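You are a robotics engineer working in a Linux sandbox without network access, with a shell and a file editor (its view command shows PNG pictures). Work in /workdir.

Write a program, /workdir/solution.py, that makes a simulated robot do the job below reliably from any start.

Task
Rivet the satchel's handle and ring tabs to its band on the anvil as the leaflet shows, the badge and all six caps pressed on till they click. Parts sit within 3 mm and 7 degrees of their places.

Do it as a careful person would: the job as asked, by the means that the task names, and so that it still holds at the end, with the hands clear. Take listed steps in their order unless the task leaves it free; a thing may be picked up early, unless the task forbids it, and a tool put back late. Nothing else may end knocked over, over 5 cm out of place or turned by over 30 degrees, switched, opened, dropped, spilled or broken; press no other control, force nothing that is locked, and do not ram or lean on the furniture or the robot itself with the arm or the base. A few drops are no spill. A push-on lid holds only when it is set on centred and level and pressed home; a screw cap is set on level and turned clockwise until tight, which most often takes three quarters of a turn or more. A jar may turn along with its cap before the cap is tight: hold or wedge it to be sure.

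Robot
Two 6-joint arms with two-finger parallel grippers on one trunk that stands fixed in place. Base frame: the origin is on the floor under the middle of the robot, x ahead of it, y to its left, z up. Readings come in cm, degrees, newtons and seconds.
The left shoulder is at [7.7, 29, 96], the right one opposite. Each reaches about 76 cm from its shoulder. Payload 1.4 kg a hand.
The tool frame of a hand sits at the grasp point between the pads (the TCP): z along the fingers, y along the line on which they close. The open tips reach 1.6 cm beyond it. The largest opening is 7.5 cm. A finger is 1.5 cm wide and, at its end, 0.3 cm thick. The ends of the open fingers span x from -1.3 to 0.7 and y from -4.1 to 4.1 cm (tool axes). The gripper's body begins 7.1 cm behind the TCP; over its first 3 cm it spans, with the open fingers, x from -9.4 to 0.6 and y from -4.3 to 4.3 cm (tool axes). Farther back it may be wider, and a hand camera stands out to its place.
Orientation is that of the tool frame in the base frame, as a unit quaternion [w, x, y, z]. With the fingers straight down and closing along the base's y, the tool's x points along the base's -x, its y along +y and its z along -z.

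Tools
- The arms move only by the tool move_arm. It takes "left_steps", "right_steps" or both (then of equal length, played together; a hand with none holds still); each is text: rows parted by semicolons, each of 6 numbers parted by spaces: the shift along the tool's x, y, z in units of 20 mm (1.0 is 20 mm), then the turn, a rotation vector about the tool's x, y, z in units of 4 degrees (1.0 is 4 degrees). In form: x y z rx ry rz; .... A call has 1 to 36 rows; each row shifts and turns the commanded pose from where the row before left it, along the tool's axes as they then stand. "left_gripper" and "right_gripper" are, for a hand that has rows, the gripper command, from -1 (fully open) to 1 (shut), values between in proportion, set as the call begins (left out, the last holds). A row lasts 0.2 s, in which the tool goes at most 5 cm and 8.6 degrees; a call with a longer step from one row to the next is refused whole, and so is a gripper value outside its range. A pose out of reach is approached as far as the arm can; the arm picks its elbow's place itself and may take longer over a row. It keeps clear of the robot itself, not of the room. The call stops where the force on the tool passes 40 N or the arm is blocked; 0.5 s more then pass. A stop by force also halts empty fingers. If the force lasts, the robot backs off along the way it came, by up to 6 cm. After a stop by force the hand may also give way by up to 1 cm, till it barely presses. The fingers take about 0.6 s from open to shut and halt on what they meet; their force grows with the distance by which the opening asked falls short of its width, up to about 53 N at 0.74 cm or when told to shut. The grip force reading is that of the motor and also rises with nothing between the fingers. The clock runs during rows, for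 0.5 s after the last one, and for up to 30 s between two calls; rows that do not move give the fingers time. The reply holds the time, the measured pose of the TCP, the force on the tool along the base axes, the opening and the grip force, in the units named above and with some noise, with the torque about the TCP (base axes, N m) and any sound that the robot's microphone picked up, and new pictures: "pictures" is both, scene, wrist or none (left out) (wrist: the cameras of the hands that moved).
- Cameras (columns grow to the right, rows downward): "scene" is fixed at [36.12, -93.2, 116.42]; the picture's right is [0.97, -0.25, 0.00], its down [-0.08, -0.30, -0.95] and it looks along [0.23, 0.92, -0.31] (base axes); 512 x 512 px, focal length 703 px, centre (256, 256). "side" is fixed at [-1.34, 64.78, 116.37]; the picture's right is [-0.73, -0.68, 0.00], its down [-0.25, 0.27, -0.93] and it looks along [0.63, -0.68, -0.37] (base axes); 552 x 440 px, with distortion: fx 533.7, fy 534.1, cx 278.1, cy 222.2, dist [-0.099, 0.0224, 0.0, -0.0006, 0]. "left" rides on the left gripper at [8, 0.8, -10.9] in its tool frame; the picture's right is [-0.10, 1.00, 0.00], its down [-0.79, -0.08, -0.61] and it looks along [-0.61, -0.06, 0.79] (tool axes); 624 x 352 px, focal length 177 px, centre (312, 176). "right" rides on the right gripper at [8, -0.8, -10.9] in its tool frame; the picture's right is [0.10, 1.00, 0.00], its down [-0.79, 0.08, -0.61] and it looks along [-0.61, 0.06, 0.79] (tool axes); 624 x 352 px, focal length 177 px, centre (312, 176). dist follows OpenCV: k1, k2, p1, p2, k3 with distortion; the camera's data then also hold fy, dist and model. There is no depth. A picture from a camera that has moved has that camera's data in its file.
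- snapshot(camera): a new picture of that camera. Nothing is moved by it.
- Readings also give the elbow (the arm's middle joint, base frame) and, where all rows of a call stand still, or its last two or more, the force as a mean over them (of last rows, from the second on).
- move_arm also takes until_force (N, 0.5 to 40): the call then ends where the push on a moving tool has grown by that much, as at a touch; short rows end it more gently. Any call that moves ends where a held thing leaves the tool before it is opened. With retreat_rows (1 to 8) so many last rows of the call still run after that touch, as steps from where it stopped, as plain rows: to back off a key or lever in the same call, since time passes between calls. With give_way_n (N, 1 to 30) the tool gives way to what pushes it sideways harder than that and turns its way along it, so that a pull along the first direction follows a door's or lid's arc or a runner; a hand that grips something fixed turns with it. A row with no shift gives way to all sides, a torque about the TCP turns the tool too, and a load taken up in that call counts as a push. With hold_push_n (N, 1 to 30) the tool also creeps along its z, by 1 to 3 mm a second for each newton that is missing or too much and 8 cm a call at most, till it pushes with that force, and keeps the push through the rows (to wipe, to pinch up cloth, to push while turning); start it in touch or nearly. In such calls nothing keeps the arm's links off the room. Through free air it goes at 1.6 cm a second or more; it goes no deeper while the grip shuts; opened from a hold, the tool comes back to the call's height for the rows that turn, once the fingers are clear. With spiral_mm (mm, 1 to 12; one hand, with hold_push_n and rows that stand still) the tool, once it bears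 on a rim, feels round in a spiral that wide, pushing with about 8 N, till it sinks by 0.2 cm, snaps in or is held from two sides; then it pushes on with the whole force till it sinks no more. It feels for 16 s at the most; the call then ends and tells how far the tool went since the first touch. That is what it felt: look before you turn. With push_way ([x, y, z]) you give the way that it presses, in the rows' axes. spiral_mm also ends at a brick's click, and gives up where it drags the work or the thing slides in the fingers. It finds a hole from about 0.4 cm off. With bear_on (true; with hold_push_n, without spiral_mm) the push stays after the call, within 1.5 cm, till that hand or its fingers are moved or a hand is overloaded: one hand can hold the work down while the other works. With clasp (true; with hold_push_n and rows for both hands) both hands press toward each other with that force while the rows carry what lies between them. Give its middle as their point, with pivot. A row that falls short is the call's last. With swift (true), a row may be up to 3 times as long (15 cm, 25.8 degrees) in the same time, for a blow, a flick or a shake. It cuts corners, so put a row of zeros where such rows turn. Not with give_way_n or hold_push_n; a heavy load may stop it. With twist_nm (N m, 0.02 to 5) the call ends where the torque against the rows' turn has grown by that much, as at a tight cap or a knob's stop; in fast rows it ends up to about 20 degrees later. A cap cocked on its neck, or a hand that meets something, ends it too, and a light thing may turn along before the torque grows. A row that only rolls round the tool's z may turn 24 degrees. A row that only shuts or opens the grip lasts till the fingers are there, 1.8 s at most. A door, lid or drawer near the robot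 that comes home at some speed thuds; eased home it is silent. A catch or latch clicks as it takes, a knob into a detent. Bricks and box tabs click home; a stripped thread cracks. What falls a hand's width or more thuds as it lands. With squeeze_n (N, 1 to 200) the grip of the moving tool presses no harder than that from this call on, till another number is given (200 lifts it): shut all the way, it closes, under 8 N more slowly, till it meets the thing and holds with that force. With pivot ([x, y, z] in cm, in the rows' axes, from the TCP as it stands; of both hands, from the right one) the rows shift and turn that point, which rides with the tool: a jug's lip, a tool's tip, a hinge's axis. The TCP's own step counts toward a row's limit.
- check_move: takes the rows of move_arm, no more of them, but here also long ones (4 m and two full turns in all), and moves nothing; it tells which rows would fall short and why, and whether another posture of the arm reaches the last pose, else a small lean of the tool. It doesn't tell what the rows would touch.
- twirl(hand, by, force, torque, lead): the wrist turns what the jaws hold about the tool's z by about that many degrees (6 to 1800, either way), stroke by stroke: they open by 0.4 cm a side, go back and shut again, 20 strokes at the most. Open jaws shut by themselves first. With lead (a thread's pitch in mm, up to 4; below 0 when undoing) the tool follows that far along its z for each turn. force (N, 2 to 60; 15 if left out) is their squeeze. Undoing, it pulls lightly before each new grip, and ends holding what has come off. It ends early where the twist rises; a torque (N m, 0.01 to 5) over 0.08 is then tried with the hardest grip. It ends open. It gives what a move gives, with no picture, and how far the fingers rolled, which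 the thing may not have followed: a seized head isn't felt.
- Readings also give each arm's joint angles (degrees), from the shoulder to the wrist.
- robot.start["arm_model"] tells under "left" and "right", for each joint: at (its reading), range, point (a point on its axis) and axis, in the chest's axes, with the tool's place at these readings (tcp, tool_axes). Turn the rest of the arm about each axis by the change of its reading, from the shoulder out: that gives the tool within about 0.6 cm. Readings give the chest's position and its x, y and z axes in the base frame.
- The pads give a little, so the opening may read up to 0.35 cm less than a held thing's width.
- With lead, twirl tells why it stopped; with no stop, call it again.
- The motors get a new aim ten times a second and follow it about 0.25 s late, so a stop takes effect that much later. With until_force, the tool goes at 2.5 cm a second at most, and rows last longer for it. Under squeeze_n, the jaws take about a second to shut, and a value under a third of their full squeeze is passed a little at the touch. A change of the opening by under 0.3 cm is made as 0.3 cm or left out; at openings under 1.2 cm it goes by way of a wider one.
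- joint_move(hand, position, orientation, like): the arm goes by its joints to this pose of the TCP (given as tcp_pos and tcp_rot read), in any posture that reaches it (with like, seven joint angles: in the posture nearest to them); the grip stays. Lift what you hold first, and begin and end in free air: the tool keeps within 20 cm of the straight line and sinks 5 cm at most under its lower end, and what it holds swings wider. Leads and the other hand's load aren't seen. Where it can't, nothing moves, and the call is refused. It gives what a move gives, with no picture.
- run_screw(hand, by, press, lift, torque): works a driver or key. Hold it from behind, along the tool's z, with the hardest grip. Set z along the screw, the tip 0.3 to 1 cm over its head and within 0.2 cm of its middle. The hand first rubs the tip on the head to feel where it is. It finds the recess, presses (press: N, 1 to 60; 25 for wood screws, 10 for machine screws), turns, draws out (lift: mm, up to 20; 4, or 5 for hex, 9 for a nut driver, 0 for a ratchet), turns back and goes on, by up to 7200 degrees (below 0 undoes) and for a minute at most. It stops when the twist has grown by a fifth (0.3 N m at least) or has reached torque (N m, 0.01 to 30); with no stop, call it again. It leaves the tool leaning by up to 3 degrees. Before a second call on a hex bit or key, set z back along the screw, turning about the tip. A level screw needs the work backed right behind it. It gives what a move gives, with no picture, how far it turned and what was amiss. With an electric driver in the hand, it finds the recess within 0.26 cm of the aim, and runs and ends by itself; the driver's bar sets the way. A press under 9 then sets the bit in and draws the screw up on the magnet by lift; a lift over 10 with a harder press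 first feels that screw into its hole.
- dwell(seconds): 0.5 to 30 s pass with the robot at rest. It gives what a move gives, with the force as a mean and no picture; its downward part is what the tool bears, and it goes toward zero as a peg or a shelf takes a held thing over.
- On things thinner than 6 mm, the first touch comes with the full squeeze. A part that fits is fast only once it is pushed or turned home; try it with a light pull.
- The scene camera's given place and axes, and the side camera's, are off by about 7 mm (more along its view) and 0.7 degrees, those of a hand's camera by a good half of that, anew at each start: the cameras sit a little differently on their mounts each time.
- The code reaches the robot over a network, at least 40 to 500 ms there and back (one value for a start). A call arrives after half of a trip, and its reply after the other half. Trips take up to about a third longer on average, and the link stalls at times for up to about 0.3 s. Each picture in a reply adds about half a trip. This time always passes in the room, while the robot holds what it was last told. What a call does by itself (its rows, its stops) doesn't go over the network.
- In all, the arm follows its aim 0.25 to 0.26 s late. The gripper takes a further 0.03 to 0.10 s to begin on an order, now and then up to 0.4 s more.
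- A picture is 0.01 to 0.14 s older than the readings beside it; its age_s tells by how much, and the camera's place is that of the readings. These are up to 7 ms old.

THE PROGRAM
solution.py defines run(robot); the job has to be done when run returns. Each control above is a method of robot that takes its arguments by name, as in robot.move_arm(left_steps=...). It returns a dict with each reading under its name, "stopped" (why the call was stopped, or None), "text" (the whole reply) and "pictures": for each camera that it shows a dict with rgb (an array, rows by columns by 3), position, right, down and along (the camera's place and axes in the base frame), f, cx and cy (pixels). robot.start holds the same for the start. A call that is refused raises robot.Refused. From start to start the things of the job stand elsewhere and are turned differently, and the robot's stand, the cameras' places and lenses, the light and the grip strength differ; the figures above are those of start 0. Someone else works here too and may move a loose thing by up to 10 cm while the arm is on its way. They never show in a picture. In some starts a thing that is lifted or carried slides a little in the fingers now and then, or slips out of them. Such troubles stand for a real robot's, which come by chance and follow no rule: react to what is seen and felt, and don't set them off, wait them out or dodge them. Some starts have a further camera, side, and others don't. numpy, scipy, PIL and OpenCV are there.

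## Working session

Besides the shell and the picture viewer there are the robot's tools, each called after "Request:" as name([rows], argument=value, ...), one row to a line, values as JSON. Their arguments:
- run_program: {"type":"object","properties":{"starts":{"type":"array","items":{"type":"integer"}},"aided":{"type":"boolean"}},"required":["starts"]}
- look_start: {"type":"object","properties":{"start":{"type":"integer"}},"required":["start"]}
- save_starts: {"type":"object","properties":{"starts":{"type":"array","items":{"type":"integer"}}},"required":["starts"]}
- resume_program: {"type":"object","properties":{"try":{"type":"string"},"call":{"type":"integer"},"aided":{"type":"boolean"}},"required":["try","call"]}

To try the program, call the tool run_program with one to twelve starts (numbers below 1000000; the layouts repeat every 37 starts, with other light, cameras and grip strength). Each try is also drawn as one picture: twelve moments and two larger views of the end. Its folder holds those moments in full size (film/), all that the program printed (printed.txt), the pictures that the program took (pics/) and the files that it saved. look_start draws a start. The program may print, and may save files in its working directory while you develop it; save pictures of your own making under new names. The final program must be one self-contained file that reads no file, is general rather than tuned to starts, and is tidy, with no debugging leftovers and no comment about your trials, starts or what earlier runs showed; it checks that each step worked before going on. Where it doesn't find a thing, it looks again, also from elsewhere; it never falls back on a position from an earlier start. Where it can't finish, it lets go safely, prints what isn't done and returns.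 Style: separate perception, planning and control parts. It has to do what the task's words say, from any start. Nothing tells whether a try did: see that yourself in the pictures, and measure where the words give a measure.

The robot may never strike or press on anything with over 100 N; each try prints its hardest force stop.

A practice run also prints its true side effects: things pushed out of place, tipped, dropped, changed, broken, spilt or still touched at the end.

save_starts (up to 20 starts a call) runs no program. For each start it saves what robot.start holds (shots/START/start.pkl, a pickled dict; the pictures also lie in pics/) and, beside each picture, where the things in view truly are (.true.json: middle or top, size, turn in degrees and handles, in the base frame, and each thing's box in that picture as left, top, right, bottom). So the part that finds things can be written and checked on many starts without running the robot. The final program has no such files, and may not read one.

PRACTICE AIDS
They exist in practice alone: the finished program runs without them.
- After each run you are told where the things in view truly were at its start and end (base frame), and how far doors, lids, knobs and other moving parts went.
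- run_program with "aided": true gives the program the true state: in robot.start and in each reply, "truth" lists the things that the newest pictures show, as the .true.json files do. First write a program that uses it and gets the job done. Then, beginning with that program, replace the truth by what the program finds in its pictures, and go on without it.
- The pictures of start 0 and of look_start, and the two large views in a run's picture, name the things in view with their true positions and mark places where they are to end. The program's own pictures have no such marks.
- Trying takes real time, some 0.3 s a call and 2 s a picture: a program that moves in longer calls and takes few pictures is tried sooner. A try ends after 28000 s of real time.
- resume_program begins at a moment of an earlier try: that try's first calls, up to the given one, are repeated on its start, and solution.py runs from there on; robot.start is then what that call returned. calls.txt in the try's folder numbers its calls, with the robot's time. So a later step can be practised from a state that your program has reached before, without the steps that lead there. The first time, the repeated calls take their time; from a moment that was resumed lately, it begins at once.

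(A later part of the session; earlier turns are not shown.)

```bash
cd /workdir && cat src/21*.py src/22*.py
```

```text
# A look names a channel, whether it is high (1), low (-1) or just different (0) inside an
# outline, and whether stitches run beside that.
Look = collections.namedtuple("Look", "channel sign stitched", defaults=[False])
LIGHT, DARK, GOLD, RED, ANY = Look("grey", 1), Look("grey", -1), Look("brass", 1), Look("red", 1), Look("rgb", 0)
BROWN, TAN = Look("grey", -1, True), Look("red", 1, True)


class Piece:
    """A convex piece of a shape; one with no look only hides things."""

    def __init__(self, corners, look=None, solid=True):
        self.corners, self.look = np.array(corners, float), look
        self.planes = np.unique(ConvexHull(self.corners).equations.round(6), axis=0) if solid else None

    def crossed(self, origin, points, margin):
        """How far along each sight line (1 is at the point) it enters the piece; inf if never."""
        gap = -(self.planes[:, :3] @ origin + self.planes[:, 3] - margin)
        rate = (points - origin) @ self.planes[:, :3].T
        share = gap / np.where(abs(rate) < 1e-9, 1e-9, rate)
        enter = np.where(rate <= -1e-9, share, 0).max(1)
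        return np.where(enter < np.where(rate > -1e-9, share, np.inf).min(1), enter, np.inf)


def prism(outline, *levels):
    return np.vstack([np.c_[outline, np.full(len(outline), level)] for level in levels])


def circle(radius, x=0.0, y=0.0, count=16):
    angles = np.arange(count) * 2 * np.pi / count
    return np.c_[np.cos(angles), np.sin(angles)] * radius + [x, y]


def rectangle(half_length, half_width, corner=0.0):
    signs = np.array([(1, 1), (-1, 1), (-1, -1), (1, -1)])
    centres = signs * [half_length - corner, half_width - corner]
    return np.vstack([circle(corner, *centre, count=16 if corner else 1) for centre in centres])


def turned(*profile):
    """The corners of a round piece, from (radius, height) pairs."""
    return np.vstack([prism(circle(radius), level) for radius, level in profile])


def outer_frame(view, body):
    return view.fingers @ body.pose if body.holder is view.eye else body.pose


def hidden(view, points, blockers, margin=0.0):
    """Which of the points lie behind one of the bodies."""
    result, origin = np.zeros(len(points), bool), view.camera[:3, 3]
    for blocker in blockers:
        if blocker.holder in (None, view.eye):
            result |= blocker.shape.hides(outer_frame(view, blocker), origin, points, margin)
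    return result


def outline_samples(view, body, blockers=(), spacing=2.0):
    """Yields each look with the visible points of its outlines, their pixels and outward normals."""
    placed = outer_frame(view, body)
    to_camera = inverse(view.camera) @ placed
    origin = inverse(to_camera)[:3, 3]
    margin = 1.0 / view.scale(placed[:3, 3])
    blockers = [blocker for blocker in blockers if blocker is not body]
    for piece in body.shape.pieces:
        seen = apply(to_camera, piece.corners)
        if piece.look is None or seen[:, 2].min() < 1.5:
            continue
        order = hull(view.pixels(seen))
        corners, seen = piece.corners[order], seen[order]
        sides = np.roll(view.pixels(seen), -1, 0) - view.pixels(seen)
        lengths = np.maximum(norm(sides), 1e-6)
        count = int(np.clip(lengths.sum() / spacing, 10, 700))
        run = (np.arange(count) + 0.5) / count * lengths.sum()
        side = np.searchsorted(np.cumsum(lengths), run)
        after = (side + 1) % len(corners)
        share = 1 - (np.cumsum(lengths)[side] - run) / lengths[side]
        share = share * seen[side, 2] / (share * seen[side, 2] + (1 - share) * seen[after, 2])
        points = corners[side] + share[:, None] * (corners[after] - corners[side])
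        normals = unit(sides[side])[:, ::-1] * [1, -1]
        pixels = view.pixels(apply(to_camera, points))
        keep = np.all([sample(view.clear, pixels + step * normals, cv2.INTER_NEAREST) for step in (-2, 2)], 0)
        if piece.look == GOLD and norm(placed[:3, 3] - view.fingers[:3, 3]) < 6:
            hand = Body(gripper(round(view.opening, 1), False), view.fingers)
            beside = (pixels + step * normals for step in (-0.5, 1.8))
            depths = apply(to_camera, points)[:, 2:] + 0.3
            keep = ~np.any([hidden(view, view.camera[:3, 3] + view.rays(spots) * depths, [hand], 0.03)
                            for spots in beside], 0)
        for other in body.shape.solids:
            if other is not piece and keep.any():
                if other.look == piece.look and piece.planes is not None:
                    keep &= np.isinf(other.crossed(origin, points, 0.5 * margin))
                else:
                    keep &= other.crossed(origin, points, -0.02) > 0.995
        if keep.any():
            nearer = points + 0.4 * unit(origin - points)
            keep &= ~hidden(view, apply(placed, nearer), blockers, min(margin, 0.12))
        if keep.any():
            yield piece.look, points[keep], pixels[keep], normals[keep]


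def contrast(look, inside, outside):
    """How strongly pairs of samples of a channel show an outline with this look."""
    return np.maximum(look.sign * (inside - outside), 0) if look.sign else norm(inside - outside) / np.sqrt(3)


def trace(view, body, reach=2.0, blockers=(), noise=0.6):
    """Finds the body's outlines within about reach pixels of where its pose puts them."""
    steps = np.arange(-np.ceil(reach + 2.5), np.ceil(reach + 2.5) + 0.1, 0.5)
    found = [(np.zeros((0, 3)), np.zeros((0, 2)), np.zeros((0, 2)), np.zeros(0))]
    for look, points, pixels, normals in outline_samples(view, body, blockers):
        spots = pixels[:, None] + steps[:, None] * normals[:, None]
        sideways = normals[:, None, ::-1] * [0.7, -0.7]
        profile = sum(view.values(look.channel, spots + k * sideways, look.stitched) for k in (-1, 0, 1)) / 3
        change = contrast(look, profile[:, :-3], profile[:, 3:])
        offsets = (steps[:-3] + steps[3:]) / 2
        peak = np.argmax(change * np.exp(-0.5 * (offsets / reach) ** 2) * (abs(offsets) <= reach + 0.5), 1)
        near = abs(offsets - offsets[peak, None]) <= 1.6
        strength = np.max(change * near, 1) + 1e-6
        weight = np.maximum(change - 0.5 * strength[:, None], 0) * near + 1e-9
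        shift = weight @ offsets / weight.sum(1)
        found.append((points, normals, pixels + shift[:, None] * normals,
                      np.where(strength > 0.04, noise * np.hypot(1, 0.08 / strength), np.inf)))
    return Sighting(view, body, *map(np.concatenate, zip(*found)))


def match_of(sightings):
    """The share of the outlines that was found where the body's pose puts them."""
    return sum(sighting.hits().sum() for sighting in sightings) / max(sum(len(s.points) for s in sightings), 8)


def belies(view, body, blockers, enough):
    """Whether a view should show enough points of the body's outlines, and most are not there."""
    sighting = trace(view, body, 1.5, blockers)
    print('  belies', len(sighting.points), '%.2f' % match_of([sighting]))  #D
    return len(sighting.points) > enough and match_of([sighting]) < 0.4


def least_match(sightings, body):
    """As match_of, but of the outlines that fix the body along its x or its y, whichever do worse."""
    weights = np.vstack([(sighting.linearise()[2][:, :3] @ body.pose[:3, :2]) ** 2 for sighting in sightings])
    hits = np.concatenate([sighting.hits() for sighting in sightings])
    return np.min(hits @ weights / np.maximum(weights.sum(0), 1e-9))


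def edge_points(corners, spacing=0.3):
    """Points along the edges of a convex piece."""
    solid = ConvexHull(corners)
    points = [corners[solid.vertices]]
    for face, (triangle, neighbours) in enumerate(zip(solid.simplices, solid.neighbors)):
        for opposite, other in enumerate(neighbours):
            if face < other and solid.equations[face, :3] @ solid.equations[other, :3] < 0.999:
                start, end = corners[np.delete(triangle, opposite)]
                points.append(np.linspace(start, end, int(norm(end - start) / spacing) + 2)[1:-1])
    points = np.vstack(points)
    return points[np.unique((points / (0.7 * spacing)).round(), axis=0, return_index=True)[1]]


class Shape:
    """The convex pieces of a kind of thing, in its own frame."""

    def __init__(self, name, pieces):
        self.name, self.pieces = name, pieces
        self.solids = [piece for piece in pieces if piece.planes is not None]
        self.corners = np.vstack([piece.corners for piece in pieces])
        self.outermost = self.corners[ConvexHull(self.corners).vertices]
        self.middle = (self.corners.min(0) + self.corners.max(0)) / 2
        self.radius = norm(self.corners - self.middle).max()
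        self.edges = np.vstack([edge_points(piece.corners) for piece in self.solids])

    def hides(self, placed, origin, points, margin):
        """Which of the points lie behind the shape at this pose, as seen from the origin."""
        start, ends = apply(inverse(placed), origin), apply(inverse(placed), points)
        if norm(np.cross(unit(ends - start), self.middle - start)).min() > self.radius + margin:
            return np.zeros(len(points), bool)
        return np.any([piece.crossed(start, ends, margin) < 1 for piece in self.solids], 0)

    def distance(self, points):
        """Roughly how far the nearest of the points is from the shape; below zero inside it."""
        points = points[np.all((points > self.corners.min(0) - 1.5) & (points < self.corners.max(0) + 1.5), 1)]
        return min((points @ piece.planes[:, :3].T + piece.planes[:, 3]).max(1).min(initial=1.5)
                   for piece in self.solids)


def holes(places, radius, level, look):
    return [Piece(prism(circle(radius, x), level), look, solid=False) for x in places]


def tube(path, radii, look):
    """A bent tube along a path in the x-z plane."""
    normals = unit(np.gradient(path, axis=0, edge_order=2)) @ [[0, 0, 1], [-1, 0, 0]]
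    rings = [(x, 0, z) + circle(radius, count=12) @ [Y, normal]
             for (x, z), normal, radius in zip(path, normals, radii)]
    return [Piece(np.vstack(pair), look) for pair in zip(rings, rings[1:])]


# The things of the job, each with its origin in the middle of its underside.
POST_PLACES = np.array([-12.1, -9.6, -7.5, 7.5, 9.6, 12.1])  # along the anvil
ANVIL_PLATE, ANVIL_TOP, BLOCK_TOP, RACK_TOP, STAND_TOP = 0.8, 2.6, 1.2, 2.0, 1.4
DIMPLE_DEPTH, POST_HEAD, POST_LENGTH, PIN_LENGTH = 0.2, 0.15, 1.55, 0.3
STRIP_THICKNESS, BAND_THICKNESS, FOOT_THICKNESS = 0.15, 0.3, 0.35
RING = 1.58  # from a tab's hole, which is its origin, to its ring

ANVIL = Shape("anvil", [
    Piece(prism(rectangle(14.87, 3.19, 0.1), 0, 0.6), DARK),
    Piece(prism(rectangle(14.09, 1.12), 0.6, 2.5)),
    Piece(prism(rectangle(14.09, 1.12, 0.15), 2.5), LIGHT, solid=False),
    *(Piece(prism(circle(0.36, x, y), 0.9), LIGHT, solid=False) for x in (-13.6, 13.6) for y in (-2.2, 2.2))])
BLOCK = Shape("rivet block", [Piece(prism(rectangle(6, 8, 0.2), 0, BLOCK_TOP), RED)])
RACK = Shape("rack", [
    Piece(prism(rectangle(8.9, 6.5), 0, 0.55), RED),
    *(Piece(prism(rectangle(0.45, 6.2) + (x, 0), 0.55, RACK_TOP), ANY) for x in (-5.55, 5.55))])
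STAND = Shape("badge stand", [
    Piece(prism(rectangle(2.41, 1.81), 0, 0.37), RED), Piece(prism(rectangle(0.6, 0.5), 0.37, STAND_TOP))])
STRIP = Shape("strip", [
    Piece(prism(rectangle(13.4, 1.39, 0.6), 0, STRIP_THICKNESS), ANY),
    *holes(POST_PLACES, 0.285, STRIP_THICKNESS, ANY)])
BAND = Shape("band", [
    Piece(prism(rectangle(14.2, 2.03, 1.05), 0, BAND_THICKNESS), TAN),
    *holes(POST_PLACES, 0.28, BAND_THICKNESS, DARK), *holes((-1.1, 1.1), 0.2, BAND_THICKNESS, DARK)])
BADGE = Shape("badge", [
    Piece(np.vstack([prism(circle(1, count=24) * (1.98, 0.89), 0, 0.38), prism(circle(1, count=24) * (1.7, 0.7), 0.55)])),
    Piece(prism(circle(1, count=4) * (1.33, 0.525), 0.56), DARK, solid=False),
    *(Piece(prism(circle(0.12, x, count=6), -PIN_LENGTH, 0)) for x in (-1.1, 1.1))])
POST = Shape("post", [
    Piece(turned((0.53, 0), (0.53, POST_HEAD)), GOLD),
    Piece(turned((0.18, 0.05), (0.18, 1.36), (0.11, POST_LENGTH)), GOLD)])
CAP = Shape("cap", [Piece(turned((0.57, 0), (0.57, 0.65), (0.48, 0.8), (0.3, 0.89), (0.05, 0.93)), GOLD)])
ROUND = (POST, CAP)


def handle_pieces():
    run = np.linspace(-1, 1, 15)
    swell = np.cos(run * np.pi / 2)
    path = np.c_[6.26 * run + 0.49 * np.sin(run * np.pi), 4.46 * swell]
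    feet = [Piece(prism(rectangle(2.49, 1.17, 0.6) + (x, 0), 0, FOOT_THICKNESS), BROWN) for x in (-8.09, 8.09)]
    return [*feet, *holes(POST_PLACES[1:5], 0.28, FOOT_THICKNESS, ANY), *tube(path, 0.475 + 0.385 * swell, BROWN)]


def tab_pieces():
    bow = np.radians(np.linspace(0, 180, 9))
    path = np.vstack([(1.33, 0.41), np.c_[1.33 * np.cos(bow), 1.53 + 1.3 * np.sin(bow)], (-1.33, 0.41)])
    ring = [Piece(apply(pose(RING * X, 90 * Z), piece.corners), GOLD) for piece in tube(path, [0.17] * 11, GOLD)]
    roll = Piece(apply(pose((RING, 0, 0.43), 90 * X), prism(circle(0.43), -1, 1)), BROWN)
    plate = Piece(prism(rectangle(1.26, 1.0, 0.4) + (0.34, 0), 0, FOOT_THICKNESS), BROWN)
    return [plate, *holes([0], 0.28, FOOT_THICKNESS, ANY), roll, *ring]


TALL = HANDLE, TAB = Shape("handle", handle_pieces()), Shape("ring tab", tab_pieces())


@functools.cache
def gripper(opening, with_camera=True):
    """The gripper in the tool frame."""
    body = list(itertools.product((-9.4, 1.0), (-4.6, 4.6), (-7.1, -16)))
    camera = list(itertools.product((7.6, 10.0), (-2.0, 2.0), (-10.4, -13.6)))
    return Shape("gripper", [Piece(corners) for corners in finger_solids(opening) + [body] + [camera] * with_camera])


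def filled(hand):
    """A gripper with the room between its fingers counted as part of it."""
    *fingers, body, camera = hand.pieces
    return Shape(hand.name, [Piece(np.vstack([a.corners, b.corners])) for a, b in zip(fingers[::2], fingers[1::2])]
                 + [body, camera])


LOOKING = 5.0  # the opening of a hand that only looks
LOOKING_HAND = filled(gripper(LOOKING))
```

```bash
cd /workdir && cat src/23*.py
```

```text
def ramp(values, low, high):
    return np.clip((values - low) / (high - low), 0, 1)


# How much colours, given by their channels, look like a material, from 0 to 1.
MATERIALS = {
    "light": lambda c: ramp(c("grey"), 0, 1.1),
    "gold": lambda c: ramp(c("gold"), 0.08, 0.3),
    "brown": lambda c: ramp(c("gold"), -0.04, -0.15) * ramp(c("grey"), 0.75, 0.55) * ramp(c("red"), 0.03, 0.1),
    "orange": lambda c: ramp(c("red"), 0.16, 0.22) * ramp(c("grey"), 0.45, 0.65),
    "wood": lambda c: ramp(abs(c("red") - 0.13), 0.1, 0.04) * ramp(c("gold"), -0.15, -0.05),
    "green": lambda c: ramp(c("red"), 0.0, -0.12) * ramp(c("gold"), 0.05, 0.2),
    "grey": lambda c: ramp(abs(c("red")), 0.07, 0.03) * ramp(c("grey"), 0.5, 0.75),
}


class Plan:
    """Looks down on the table: the views are laid out on a level of the bench, in cells of a fixed size."""

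    def __init__(self, views, bench, screens=(), cell=0.2, low=(-27, -38), high=(30, 54)):
        self.views, self.bench, self.screens, self.cell, self.mosaics = views, bench, screens, cell, {}
        self.grid = np.stack(np.meshgrid(*(np.arange(a, b, cell) for a, b in zip(low, high))), -1)

    def mosaic(self, material, height):
        """How much each cell looks like the material. Near views count most, and those hardly in
        which a screen may hide the cell."""
        if (material, height) not in self.mosaics:
            points = apply(self.bench, np.dstack([self.grid, np.full(self.grid.shape[:2], height)]))
            total = weights = 0
            for view in self.views:
                pixels, trust = view.project(points), np.full_like(view.clear, 30)
                for body in self.screens:
                    for piece in body.shape.solids:
                        fill(trust, view.project(apply(body.pose, piece.corners)))
                weight = sample(view.clear * trust, pixels, cv2.INTER_NEAREST) * norm(points - view.camera[:3, 3]) ** -3.0
                total = total + weight * MATERIALS[material](functools.partial(channel, view.values("rgb", pixels)))
                weights = weights + weight
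            self.mosaics[material, height] = (total / np.maximum(weights, 1e-9)).astype(np.float32)
        return self.mosaics[material, height]

    def is_ours(self, place):
        """Whether a small part at this place belongs to the job, and not to the one beside it."""
        x, y, _ = apply(inverse(self.bench), place)
        return x > -23 and y < 33

    def peaks(self, material, height, least):
        """The places at this height that look more like the material than those round them, the best first."""
        likeness = cv2.GaussianBlur(self.mosaic(material, height), (0, 0), 0.8)
        tops = (likeness == cv2.dilate(likeness, np.ones((7, 7)))) & (likeness > least)
        cells = self.grid[tops][np.argsort(-likeness[tops])]
        return apply(self.bench, prism(cells, height))

    def kernel(self, yaw, inside, reach):
        """A patch turned by yaw that averages over the cells where inside(along, across) holds."""
        ticks = np.arange(-int(reach / self.cell), int(reach / self.cell) + 1) * self.cell
        turned = (ticks + 1j * ticks[:, None]) * np.exp(-1j * np.radians(yaw))
        patch = inside(turned.real, turned.imag).astype(np.float32)
        return patch / patch.sum()

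    def search(self, shape, level, count, known, stands=()):
        """The best (score, pose) pairs for a shape on this level, beside the known bodies and over the stands."""
        terms, yaws, reach = PATTERNS[shape]
        best, best_yaws = -np.inf, 0
        for yaw in yaws:
            scores = sum(weight * cv2.filter2D(self.mosaic(material, level + height), -1, self.kernel(yaw, inside, reach),
                                               borderType=cv2.BORDER_REPLICATE) for weight, material, height, inside in terms)
            best, best_yaws = np.maximum(best, scores), np.where(scores > best, yaw, best_yaws)
        taken = np.zeros(self.grid.shape[:2], np.uint8)
        for body in known:
            for piece in body.shape.solids:
                corners = apply(inverse(self.bench) @ body.pose, piece.corners)
                fill(taken, (corners[:, :2] - self.grid[0, 0]) / self.cell)
        best, found = best - cv2.dilate(taken, np.ones((9, 9))), []
        for stand in stands:
            best -= norm(self.grid - apply(inverse(self.bench), stand.place)[:2]) > stand.shape.radius
        for _ in range(count):
            cell = np.unravel_index(best.argmax(), best.shape)
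            found.append((best[cell], self.bench @ pose((*self.grid[cell], level), best_yaws[cell] * Z)))
            best[norm(self.grid - self.grid[cell]) < 2.5] = -np.inf
        return found


def box(half_length, half_width, x=0.0, y=0.0):
    return lambda along, across: (abs(along - x) < half_length) & (abs(across - y) < half_width)


def rim(inner, outer):
    return lambda along, across: box(*outer)(along, across) & ~box(*inner)(along, across)


def mirrored(inside):
    return lambda along, across: inside(abs(along), abs(across))


def round_posts(inner, outer):
    def inside(along, across):
        distance = np.hypot(abs(along[..., None] - POST_PLACES).min(-1), across)
        return (inner <= distance) & (distance < outer)
    return inside


# What each kind of thing looks like from above: its terms, each a weight, a material, a height
# and a region; the yaws at which it may stand; and how far the terms reach.
PATTERNS = {
    ANVIL: ([(1, "light", 2.6, box(13.5, 0.9)), (-2, "light", 0.8, rim((14.2, 1.3), (15, 2.9))),
             (1, "light", 0.8, rim((15.3, 3.3), (16.3, 4.3)))], np.arange(20, 161, 2), 17),
    BLOCK: ([(1, "wood", 1.2, box(5.8, 7.8)), (-1, "wood", 1.2, rim((6.3, 8.3), (8, 10)))], np.arange(0, 180, 3), 13),
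    BAND: ([(1, "orange", 0.3, box(14, 1.8)), (-1, "orange", 0.3, rim((14.4, 2.2), (15.6, 3.2)))],
           np.arange(-90, 90, 2), 16),
    STRIP: ([(-1, "light", 0.15, round_posts(0, 0.25)), (1, "light", 0.15, round_posts(0.45, 1.0)),
             (0.4, "grey", 0.15, box(13, 1.2)), (-0.3, "grey", 0.15, mirrored(box(8, 0.3, 0, 1.9)))],
            np.arange(-90, 90, 1.5), 14),
    HANDLE: ([(0.7, "brown", 0.3, mirrored(box(2.2, 1.0, 8.2))), (0.3, "brown", 4.6, box(2, 0.6)),
              (-0.7, "brown", 0.3, mirrored(lambda a, b: (a > 7) & rim((10.9, 1.5), (11.8, 2.4))(a, b)))],
             np.arange(0, 180, 3), 12.5),
    TAB: ([(0.6, "brown", 0.3, box(0.9, 0.9, 0.1)), (0.3, "gold", 2.7, box(0.2, 0.7, 1.6)),
           (0.3, "gold", 1.4, lambda a, b: box(0.2, 0.2, 1.6, 1.35)(a, abs(b))),
           (-0.6, "brown", 0.3, lambda a, b: (a < 0.8) & rim((1.2, 1.3), (1.8, 1.9))(a, b))], np.arange(0, 360, 10), 2.7),
    BADGE: ([(0.5, "green", 0.75, box(0.55, 0.25)), (0.5, "gold", 0.6, mirrored(box(0.3, 0.35, 1.4))),
             (-0.5, "gold", 0.6, rim((2.1, 1.1), (2.5, 1.7)))], np.arange(0, 180, 7.5), 3.1),
}


def refine(body, views, blockers=(), reaches=(3, 2, 1.5)):
    """Fits the body's pose to its outlines; returns the share of them that was found in place."""
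    for reach in reaches:
        sightings = [trace(view, body, reach, blockers) for view in views]
        adjust(sightings, [body], tolerance=reach / 2.5)
    return match_of(sightings)


def refine_from(starts, body, views, blockers, spread, enough=0.75):
    """Fits the body's pose from each of the starts until one matches well; keeps the best."""
    best = (-1, None)
    for start in starts:
        body.pose = start
        body.expect(spread)
        best = max(best, (refine(body, views, blockers, (4, 3, 2, 1.5, 1.5)), body.pose), key=lambda pair: pair[0])
        if best[0] > enough:
            break
    body.pose = best[1]
    return best[0]


def likely_poses(body, views, blockers, poses, axes, count=3):
    """Yields those of the poses, each shifted by up to 1.2 cm along two axes, that suit the views best."""
    shifts = np.array(list(itertools.product(np.arange(-12, 13) / 10, repeat=2))) @ axes
    scores, shown = np.zeros((2, len(poses), len(shifts)))
    for view in views:
        placed = outer_frame(view, body)
        inward = inverse(view.camera) @ placed @ inverse(body.pose)
        offsets = shifts @ inward[:3, :3].T
        for look, points, _, normals in outline_samples(view, body, blockers, spacing=2 + body.shape.radius / 4):
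            steps = normals * np.maximum(0.06 * view.scale(apply(placed, points)), 1)[:, None]
            for k, each in enumerate(poses):
                pixels = view.pixels(apply(inward @ each, points) + offsets[:, None])
                inside, outside = (view.values(look.channel, pixels + k * steps, look.stitched) for k in (-1, 1))
                clear = sample(view.clear, pixels, cv2.INTER_NEAREST)
                scores[k] += np.sum(np.sqrt(ramp(contrast(look, inside, outside), 0.02, 0.3)) * clear, 1)
                shown[k] += clear.sum(1)
    scores = scores / np.maximum(shown, 0.7 * shown.max() + 1) - 0.03 * norm(shifts)
    for _ in range(count):
        k, j = np.unravel_index(scores.argmax(), scores.shape)
        scores[max(k - 2, 0):k + 3, norm(shifts - shifts[j]) < 0.35] = -np.inf
        yield shifted(poses[k], shifts[j])


def refit(body, match_at, poses, axes, views, blockers, doubt):
    """Fits the body's pose from where it was, or from a likely pose if that matches better by
    more than the doubt; returns the match."""
    start = body.pose
    fits = [(match_at(start), body.pose)]
    if fits[0][0] < 1 - doubt:
        body.pose = start
        fits += [(match_at(each), body.pose) for each in list(likely_poses(body, views[:2], blockers, poses, axes))]
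    match, body.pose = max(fits, key=lambda fit: fit[0] + doubt * (fit is fits[0]))
    body.fits = [round(float(f[0]), 2) for f in fits]  #D
    return match


def refind(body, views, blockers):
    """Fits the pose of a standing part anew, also if it has been nudged; returns how well that matches."""
    spins = body.shape in ROUND and tilt_of(body.pose) % 140 < 40
    sweep = 0 if spins else min(50 / body.shape.radius, 20)

    def match_at(start):
        body.pose = start
        body.expect((0.15, 0.15, 0.02, 0, 0, sweep / 6))
        match = refine(body, views, blockers, (4, 3, 2, 1.5))
        return min(match, 0.2 + least_match([trace(view, body, 1.5, blockers) for view in views], body))

    poses = [nudged(body.pose, np.r_[0 * Z, turn * Z]) for turn in np.unique(np.linspace(-sweep, sweep, 15))]
    return refit(body, match_at, poses, np.array([X, Y]), views, blockers, 0.1)


PINCH = pose((0.1, 0, FINGER_END - 0.6))  # about where the pads hold a part


def track_shutting(body, view, blockers):
    """Fits the pose of a part that the fingers have just pushed into line, and that still stands."""
    if body.shape in ROUND:
        body.expect((0.1, 0.03, 0.06, 1, 2, 0))
    else:
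        up = view.fingers[2, :3]
        ahead = unit(np.cross(Y, up))
        body.expect((0.1, 0.05, 0.01, 3 if body.shape in TALL else 0.3, 0.05, 1),
                    frame(PINCH[:3, 3], ahead, np.cross(up, ahead), up))
    refine(body, [view], blockers, (6, 4, 3, 2, 1.5) if body.shape in TALL else (3, 2, 1.5))


def track(body, view, blockers):
    """Fits the pose of a held part, also if it has slid between the fingers."""
    def match_at(start):
        body.pose = start
        body.expect((0.1, 0.03, 0.06, 1, 2, 0) if body.shape in ROUND else
                    (0.04, 0.02, 0.02, 1.5 if body.shape in TALL else 0.3, 1.5, 0.3), None if body.shape in ROUND else PINCH)
        return refine(body, [view], blockers, (3, 2, 1.5))

    if body.shape in ROUND:
        start, match = body.pose, match_of([trace(view, body, 1.5, blockers)])
        body.fits = [round(float(match), 2), round(float(match_at(start)), 2)]  #D
        if match_at(start) < max(match + 0.3, 0.75):
            body.pose = start
        return
    turns = np.linspace(-1, 1, 21) * min(130 / body.shape.radius, 30)
    poses = [PINCH @ pose(turn=turn * Y) @ inverse(PINCH) @ body.pose for turn in turns]
    refit(body, match_at, poses, np.array([X, Z]), [view], blockers, 0.25)


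def best_views(views, place, blockers, count, radius=0.55):
    """The views that show most of a small thing at this place, and largest."""
    probes = place + radius * np.array([X, -X, Y, -Y, Z, 0 * Z])
    merits = [np.mean(view.shows(probes) & ~hidden(view, probes, blockers)) ** 3 * view.scale(place)
              if view.shows(place) else 0 for view in views]
    return [views[i] for i in np.argsort(merits)[::-1][:count] if merits[i] > 0.3 * max(merits)]


BORE_PROBES = np.array([prism(circle(0.42), 0), prism(circle(0.1), 0)])


def silhouette(view, body):
    """The pixels round a small body, and how much of each it covers."""
    middle = apply(body.pose, body.shape.middle)
    half = int(1.25 * view.scale(middle) * norm(view.rays(view.project(middle))) + 3)
    corner = np.round(view.project(middle)) - half
    drawn = np.zeros((8 * half, 8 * half), np.uint8)
    for piece in body.shape.solids:
        fill(drawn, (view.project(apply(body.pose, piece.corners)) - corner + 0.5) * 4 - 0.5, 255)
    drawn = cv2.resize(drawn.astype(np.float32) / 255, None, None, 0.25, 0.25, cv2.INTER_AREA)
    return np.dstack(np.meshgrid(*[np.arange(2 * half)] * 2)) + corner, cv2.GaussianBlur(drawn, (0, 0), 0.8)


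def bore_shows(view, cap):
    """How well a view should show a cap's bore, from 0 to 1."""
    facing = -unit(view.camera[:3, 3] - cap.place) @ cap.pose[:3, 2]
    return ramp(facing, 0.3, 0.55) * ramp(view.scale(cap.place), 6, 12) * view.shows(apply(cap.pose, BORE_PROBES)).all()


def bore_darkness(view, cap, shift):
    """How much darker than most of the rim round it a cap's bore is."""
    rim, bore = view.values("grey", view.project(apply(cap.pose, BORE_PROBES)) + shift)
    return 1 - bore.min() / max(np.percentile(rim, 20), 0.05)


def gold_match(body, views, play=0.25):
    """How well a gold body explains the gold round it, from about 1 down; each view may be off by the play."""
    misfit = total = 1e-6
    evidence = 0
    for view in views:
        pixels, drawn = silhouette(view, body)
        near, shift = cv2.dilate(drawn, np.ones((5, 5))) > 0.02, np.zeros(2)
        limit = play * view.scale(body.place)
        for step in (1, 1, 0):
            usable = sample(view.clear, pixels + shift) * near
            gold = ramp(view.values("gold", pixels + shift), 0.05, 0.43)
            seen, modelled = (np.tensordot(usable * each + 1e-9, pixels) / np.sum(usable * each + 1e-9)
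                              for each in (gold, drawn))
            shift = np.clip(shift + step * (seen - modelled), -limit, limit)
        misfit, total = misfit + np.sum(usable * (gold - drawn) ** 2), total + np.sum(usable * drawn ** 2)
        sharpness = body.shape is CAP and bore_shows(view, body)
        if sharpness:
            evidence += sharpness * np.clip(0.6 * (bore_darkness(view, body, shift) - 0.1 - 0.16 * sharpness), -0.08, 0.12)
    return 1 - misfit / total + np.clip(evidence, -0.15, 0.15)


# Each way that a post or cap can rest: the turn of its axis from upright, the height of its
# origin, and the point of its axis that looks like its middle.
RESTS = [(POST, 0, 0.0, 0.45), (POST, 106, 0.53, 0.5), (CAP, 0, 0.0, 0.45), (CAP, 90, 0.6, 0.45),
         (CAP, 180, 0.95, 0.45)]


def identify(place, level, views, blockers, rests=RESTS):
    """The post or cap, resting on this level, that best explains the gold at this place."""
    best = (-np.inf, None)
    for shape, tilt, height, middle in rests:
        options = []
        for yaw in np.arange(0, 360, 22.5) if tilt % 180 else [0]:
            guess = pose(turn=yaw * Z) @ pose(turn=tilt * Y)
            guess[:3, 3] = *(place - middle * guess[:3, 2])[:2], level + height
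            options.append(Body(shape, guess, (1, 1, 0.03, 0, 0, 20 * (tilt % 180 > 0))))
        body = max(options, key=lambda option: gold_match(option, views))
        refine(body, views, blockers, (2, 1.5, 1.5))
        best = max(best, (gold_match(body, views) - 0.015 * (tilt > 0), body), key=lambda pair: pair[0])
    return best


def reidentify(body, views, blockers):
    """What a post or cap turns out to be in these views, and how well that explains them."""
    level = apply(body.pose, body.shape.corners)[:, 2].min()
    return identify(triangulate(views, np.r_[apply(body.pose, 0.45 * Z)[:2], level + 0.45]), level, views, blockers)


def level_at(place, supports):
    """The height of the top of whatever lies under this place."""
    level = TABLE
    for body in supports:
        inward = inverse(body.pose)
        for piece in body.shape.solids:
            start, end = apply(inward, [(*place[:2], TABLE + 10), (*place[:2], TABLE)])
            level = max(level, TABLE + 10 * (1 - piece.crossed(start, end[None], 0)[0]))
    return TABLE + ANVIL_PLATE if abs(level - TABLE - 0.58) < 0.05 else level


def find_rivets(plan, supports, blockers, known):
    """The posts and caps that the plan shows besides the known ones, with their scores; the surest first."""
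    options = []
    for height in (0, 1.0, 2.1, 2.85):
        for place in plan.peaks("gold", height + 0.45, 0.22):
            levels = (level_at(place + step, supports) for step in 0.45 * np.array([0 * X, X, -X, Y, -Y]))
            level = next((level for level in levels if abs(level - TABLE - height) < 0.45), None)
            place[2] = (level or 0) + 0.45
            if level is None or not plan.is_ours(place) or any(
                    body.shape.distance(apply(inverse(body.pose), [place])) < 0.35 for body in (*known, *blockers)):
                continue
            seeing = best_views(plan.views, place, blockers, 6)
            if len(seeing) > 1:
                place = triangulate(seeing, place)
                if np.percentile([view.values("gold", view.project(place)) for view in seeing], 30) > 0.14:
                    options.append(identify(place, level, seeing, blockers))
    found = []
    for score, body in sorted(options, key=lambda pair: -pair[0]):
        if score > 0.45 and all(norm((body.middle - other.middle)[:2]) > 0.95 for other in (*known, *dict(found))):
            found.append((body, score))
    print('rivets', [describe((q, b)) for b, q in found])  #D
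    return found


def triangulate(views, place):
    """Moves a place on its level to the middle of the gold that the views show round it."""
    ticks = np.linspace(-0.8, 0.8, 17)
    around = np.dstack([*np.meshgrid(ticks, ticks), np.zeros((17, 17))]).reshape(-1, 3)
    for _ in range(2):
        gold = np.mean([np.clip(view.values("gold", view.project(place + around)), 0, 0.4)
                        for view in views], 0)
        weight = np.maximum(gold - 0.5 * gold.max(), 0) + 1e-9
        place = place + weight @ around / weight.sum()
    return place
```

```bash
cd /workdir && cat src/24*.py src/25*.py src/26*.py
```

```text
def fit_fingers(eye, views):
    """Finds where the fingers are in the camera's axes, from their dark outlines."""
    fingers = Body(None, np.eye(4), [0.4] * 3 + [0.25] * 3)
    fingers.holder = eye
    for reach in (10, 6, 3, 2, 1.5):
        sightings = []
        for view in views:
            view.clear = np.ones_like(view.clear)
            fingers.shape = Shape("fingers", [Piece(solid, DARK) for solid in finger_solids(view.opening)[:4]])
            sightings.append(trace(view, fingers, reach))
            sightings[-1].noise = np.where(sightings[-1].points[:, 2] > -3, sightings[-1].noise, np.inf)
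        adjust(sightings, [fingers], tolerance=reach / 2.5)
    eye.grip = eye.grip @ fingers.pose
    for view in views:
        view.update()
        view.balance()


class Scene:
    """What is known to be where: fixtures, loose parts, and the parts already in their places."""

    def __init__(self):
        self.anvil = None
        self.fixtures, self.loose, self.placed = [], [], []
        self.hints = []  # places where a missing part may be

    @property
    def bench(self):
        """The frame of the table: under the anvil's middle, x away from the front edge, y along the anvil."""
        return self.anvil.pose @ pose(turn=-90 * Z)

    def bodies(self, *excepted):
        return [body for body in self.fixtures + self.loose + self.placed if body not in excepted]

    def standing(self, *excepted):
        return [body for body in self.bodies(*excepted) if body.holder is None]

    def supports(self):
        """The things on which a small part may lie."""
        return [self.anvil] + [body for body in self.standing() if body.shape in (BLOCK, RACK, STRIP, BAND)]

    def top(self):
        return max(apply(body.pose, body.shape.corners)[:, 2].max() for body in self.standing())

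    def count(self, *shapes):
        return sum(body.shape in shapes for body in self.loose + self.placed)

    def forget(self, body):
        for bodies in (self.loose, self.placed):
            if body in bodies:
                bodies.remove(body)

    def on_anvil(self, along=0.0, height=0.0, yaw=0.0):
        return self.anvil.pose @ pose((along, 0, ANVIL_TOP + height), yaw * Z)


class Watch:
    """The views of one approach, fitted together with everything that they show."""

    def __init__(self, scene, unsure=()):
        self.scene, self.views, self.sightings = scene, [], []
        self.free = scene.standing(scene.anvil, *unsure)
        for body in self.free:
            body.expect((0.12, 0.12, 0, 0, 0, 0 if body.shape in ROUND else 0.4))

    def add(self, view):
        blockers = self.scene.bodies()
        shown = [self.scene.anvil] + [
            body for body in self.free if body.holder is None and (
                body.shape.radius > 5 or view.shows(body.place) and view.scale(body.place) > 5.5)]
        self.views.append(view)
        for reach in (3, 2, 1.5):
            fresh = [trace(view, body, reach, blockers) for body in shown]
            fresh = [s for s in fresh if np.isfinite(s.noise).sum() > max(0.4 * len(s.points), 2)]
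            shown = [sighting.body for sighting in fresh]
            seen = [body for body in self.free if any(s.body is body for s in self.sightings + fresh)]
            adjust(self.sightings + fresh, seen, self.views, tolerance=reach / 2.5)
        self.sightings += fresh
        for body in seen:
            if body not in self.scene.placed:
                body.pose = body.guess
        return view


FLAT = (1, 1, 0, 0, 0, 4)  # the spread of a thing that stands on a known level

# How many there are of each of the larger parts, and the levels on which to look for them.
LARGE_PARTS = {BAND: (1, (RACK_TOP, 0)), STRIP: (1, (RACK_TOP, 0)), HANDLE: (1, (0,)),
               BADGE: (1, (STAND_TOP, 0)), TAB: (2, (0, BLOCK_TOP))}
HOLDERS = {BAND: RACK, STRIP: RACK, BADGE: STAND, TAB: BLOCK}

# The least sum of pattern score and outline match at which a thing counts as found.
MERITS = {ANVIL: 1.0, BLOCK: 1.2, BAND: 1.3, STRIP: 1.1, HANDLE: 1.0, BADGE: 1.3, TAB: 1.1}


def find_large(plan, shape, levels, scene):
    """The thing of this shape that the plan shows best, besides the known ones; None if there is none."""
    known = [body for body in scene.loose + scene.placed if body.holder is None]
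    stands = [body for body in scene.fixtures if body.shape is HOLDERS.get(shape)]
    for level in levels:
        merits = {}
        for score, guess in plan.search(shape, level, 3, known, stands * (level > 0)):
            if score > 0.2:
                body = Body(shape, guess, FLAT)
                merits[body] = score + refine(body, plan.views, scene.bodies(), (4, 3, 2))
        print('  cand', shape.name, level, [(b.place[:2].round(), round(float(m), 2)) for b, m in merits.items()])  #D
        if merits and max(merits.values()) > MERITS[shape]:
            return max(merits, key=merits.get)
        scene.hints += [body.place for body in merits if merits[body] > MERITS[shape] - 0.15]
    return None


def find_stand(body, views, scene):
    """Adds the rack or stand on which a part was found, if it is not known yet."""
    shape, height, sides = {BADGE: (STAND, STAND_TOP, [0]), BAND: (RACK, RACK_TOP, [-3.25, 3.25])}[body.shape]
    if body.place[2] > TABLE + 1 and all(other.shape is not shape for other in scene.fixtures):
        stands = [Body(shape, body.pose @ pose((0, side, -height)), FLAT) for side in sides]
        scene.fixtures.append(max(stands, key=lambda stand: refine(stand, views, scene.bodies(), (4, 3, 2))))


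def find_missing_parts(scene, plan):
    for shape, (count, levels) in LARGE_PARTS.items():
        for _ in range(count - scene.count(shape)):
            for body in filter(None, [find_large(plan, shape, levels, scene)]):
                scene.loose.append(body)
                if shape in (BADGE, BAND):
                    find_stand(body, plan.views, scene)


def find_missing_rivets(scene, plan):
    missing = 2 * len(POST_PLACES) - scene.count(*ROUND)
    if missing > 0:
        known = [body for body in scene.standing() if body.shape in ROUND]
        blockers = [body for body in scene.standing() if body.shape not in ROUND]
        found, doubtful = find_rivets(plan, scene.supports(), blockers, known)
        scene.loose += found[:missing]
        scene.hints += [body.place for body in doubtful]


def calibrate_on(bodies, views, blockers, reaches, marks=(), spots=()):
    """Fits the eyes' errors, the views and the bodies together."""
    eyes = list({view.eye: 0 for view in views})
    for reach in reaches:
        outlines = [trace(view, body, reach, blockers, noise=1) for view in views for body in bodies
                    if body.shape.radius > 5 or view.shows(body.place) and view.scale(body.place) > 6]
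        adjust([*spots, *outlines], [*bodies, *marks], views, eyes, tolerance=reach / 3)


def read_scene(views):
    """Calibrates the eyes on the views of a first survey, and finds the larger things on the table."""
    scene = Scene()
    for eye in {view.eye: 0 for view in views}:
        fit_fingers(eye, [view for view in views if view.eye is eye])
    marks, spots = calibrate_on_spots(views)
    scene.anvil = find_large(Plan(views, pose(TABLE * Z), (), 0.25, (22, -36), (76, 42)), ANVIL, [0], scene)
    if scene.anvil is None:
        raise Trouble("the anvil is not to be seen")
    scene.fixtures.append(scene.anvil)
    for view in views:
        view.eye.bench = scene.bench
        view.balance()
    calibrate_on([scene.anvil], views, [], (3, 2, 1.5), marks, spots)
    plan = Plan(views, scene.bench, [scene.anvil])
    scene.fixtures += filter(None, [find_large(plan, BLOCK, [0], scene)])
    find_missing_parts(scene, plan)
    calibrate_on([body for body in scene.bodies() if body.shape.radius > 5 and body.shape is not RACK],
                 views, scene.bodies(), (2, 1.5), marks, spots)
    for body in scene.loose:
        refine(body, views, scene.bodies(), (2, 1.5))
    return scene


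def recalibrate(scene, views):
    """Improves the eyes' errors with everything that has been found since the first survey."""
    bodies = [body for body in scene.bodies() if body.shape not in (RACK, STAND) and tilt_of(body.pose) < 5]
    for body in bodies:
        body.expect((1, 1, 0, 0, 0, 0 if body.shape in ROUND else 4))
    calibrate_on(bodies, views, scene.bodies(), (2, 1.5))


def take_stock(scene, views):
    """Looks in the views for all the parts that are missing."""
    if views:
        plan = Plan(views, scene.bench, [scene.anvil, *scene.placed])
        find_missing_parts(scene, plan)
        find_missing_rivets(scene, plan)


# How far a part that was put in its place may be from there: across, up and tilted.
LEEWAY = {POST: (0.25, 0.3, 8.5), CAP: (0.25, 0.2, 14), BADGE: (0.16, 0.2, 12), TAB: (0.25, 0.3, 7),
          STRIP: (0.5, 0.55, 8), BAND: (0.4, 0.45, 6), HANDLE: (0.4, 0.45, 6)}
YAW_LEEWAY = 4.5


def measure(body, home, views, blockers):
    """Fits the pose of a part that should be at home; tells whether it is there at all."""
    tilt = {POST: 15, CAP: 10, BADGE: 10, TAB: 5}.get(body.shape, 3)
    spread = (0.3, 0.3, 0.1 if body.shape is POST else 0.3, tilt, tilt, 0 if body.shape in ROUND else tilt)
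    match = refine_from([shifted(home, height * Z) for height in (0, 0.5, 1.0)], body, views, blockers, spread, 0.6)
    body.match = match  #D
    return match > 0.33


def sits_well(body, home, ends):
    """Whether a part is near enough to its home, also at these ends of it."""
    across, up, tilt = LEEWAY[body.shape]
    misses = apply(body.pose, ends) - apply(home, ends)
    return (norm(misses[:, :2]).max() < across and misses[:, 2].max() < up and tilt_of(body.pose) < tilt
            and (body.shape in ROUND or abs(twist_between(home, body.pose)[5]) < YAW_LEEWAY))


def measure_level(body, home, views, blockers):
    """Fits the pose of a part that is known to have the height and tilt of its home, if it shows well."""
    body.pose = levelled(body.pose, home)
    body.expect((0.2, 0.2, 0, 0, 0, 0 if body.shape in ROUND else 2))
    if refine(body, views, blockers, (2, 1.5)) < 0.35:
        body.pose = body.guess


def gleams(post, views):
    """Whether the upper half of a standing post is gold in all the views that show it well."""
    shaft = post.place + np.outer(np.linspace(0.65, 1.25, 5), Z)
    for view in views:
        if view.shows(shaft).all() and view.scale(post.place) > 8:
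            asides = np.outer(np.linspace(-0.25, 0.25, 11), unit(np.cross(post.place - view.camera[:3, 3], Z)))
            print('  gleam %.2f' % view.values("gold", view.project(shaft + asides[:, None])).mean(1).max(), end='')  #D
            if view.values("gold", view.project(shaft + asides[:, None])).mean(1).max() < 0.2:
                return False
    return True
```

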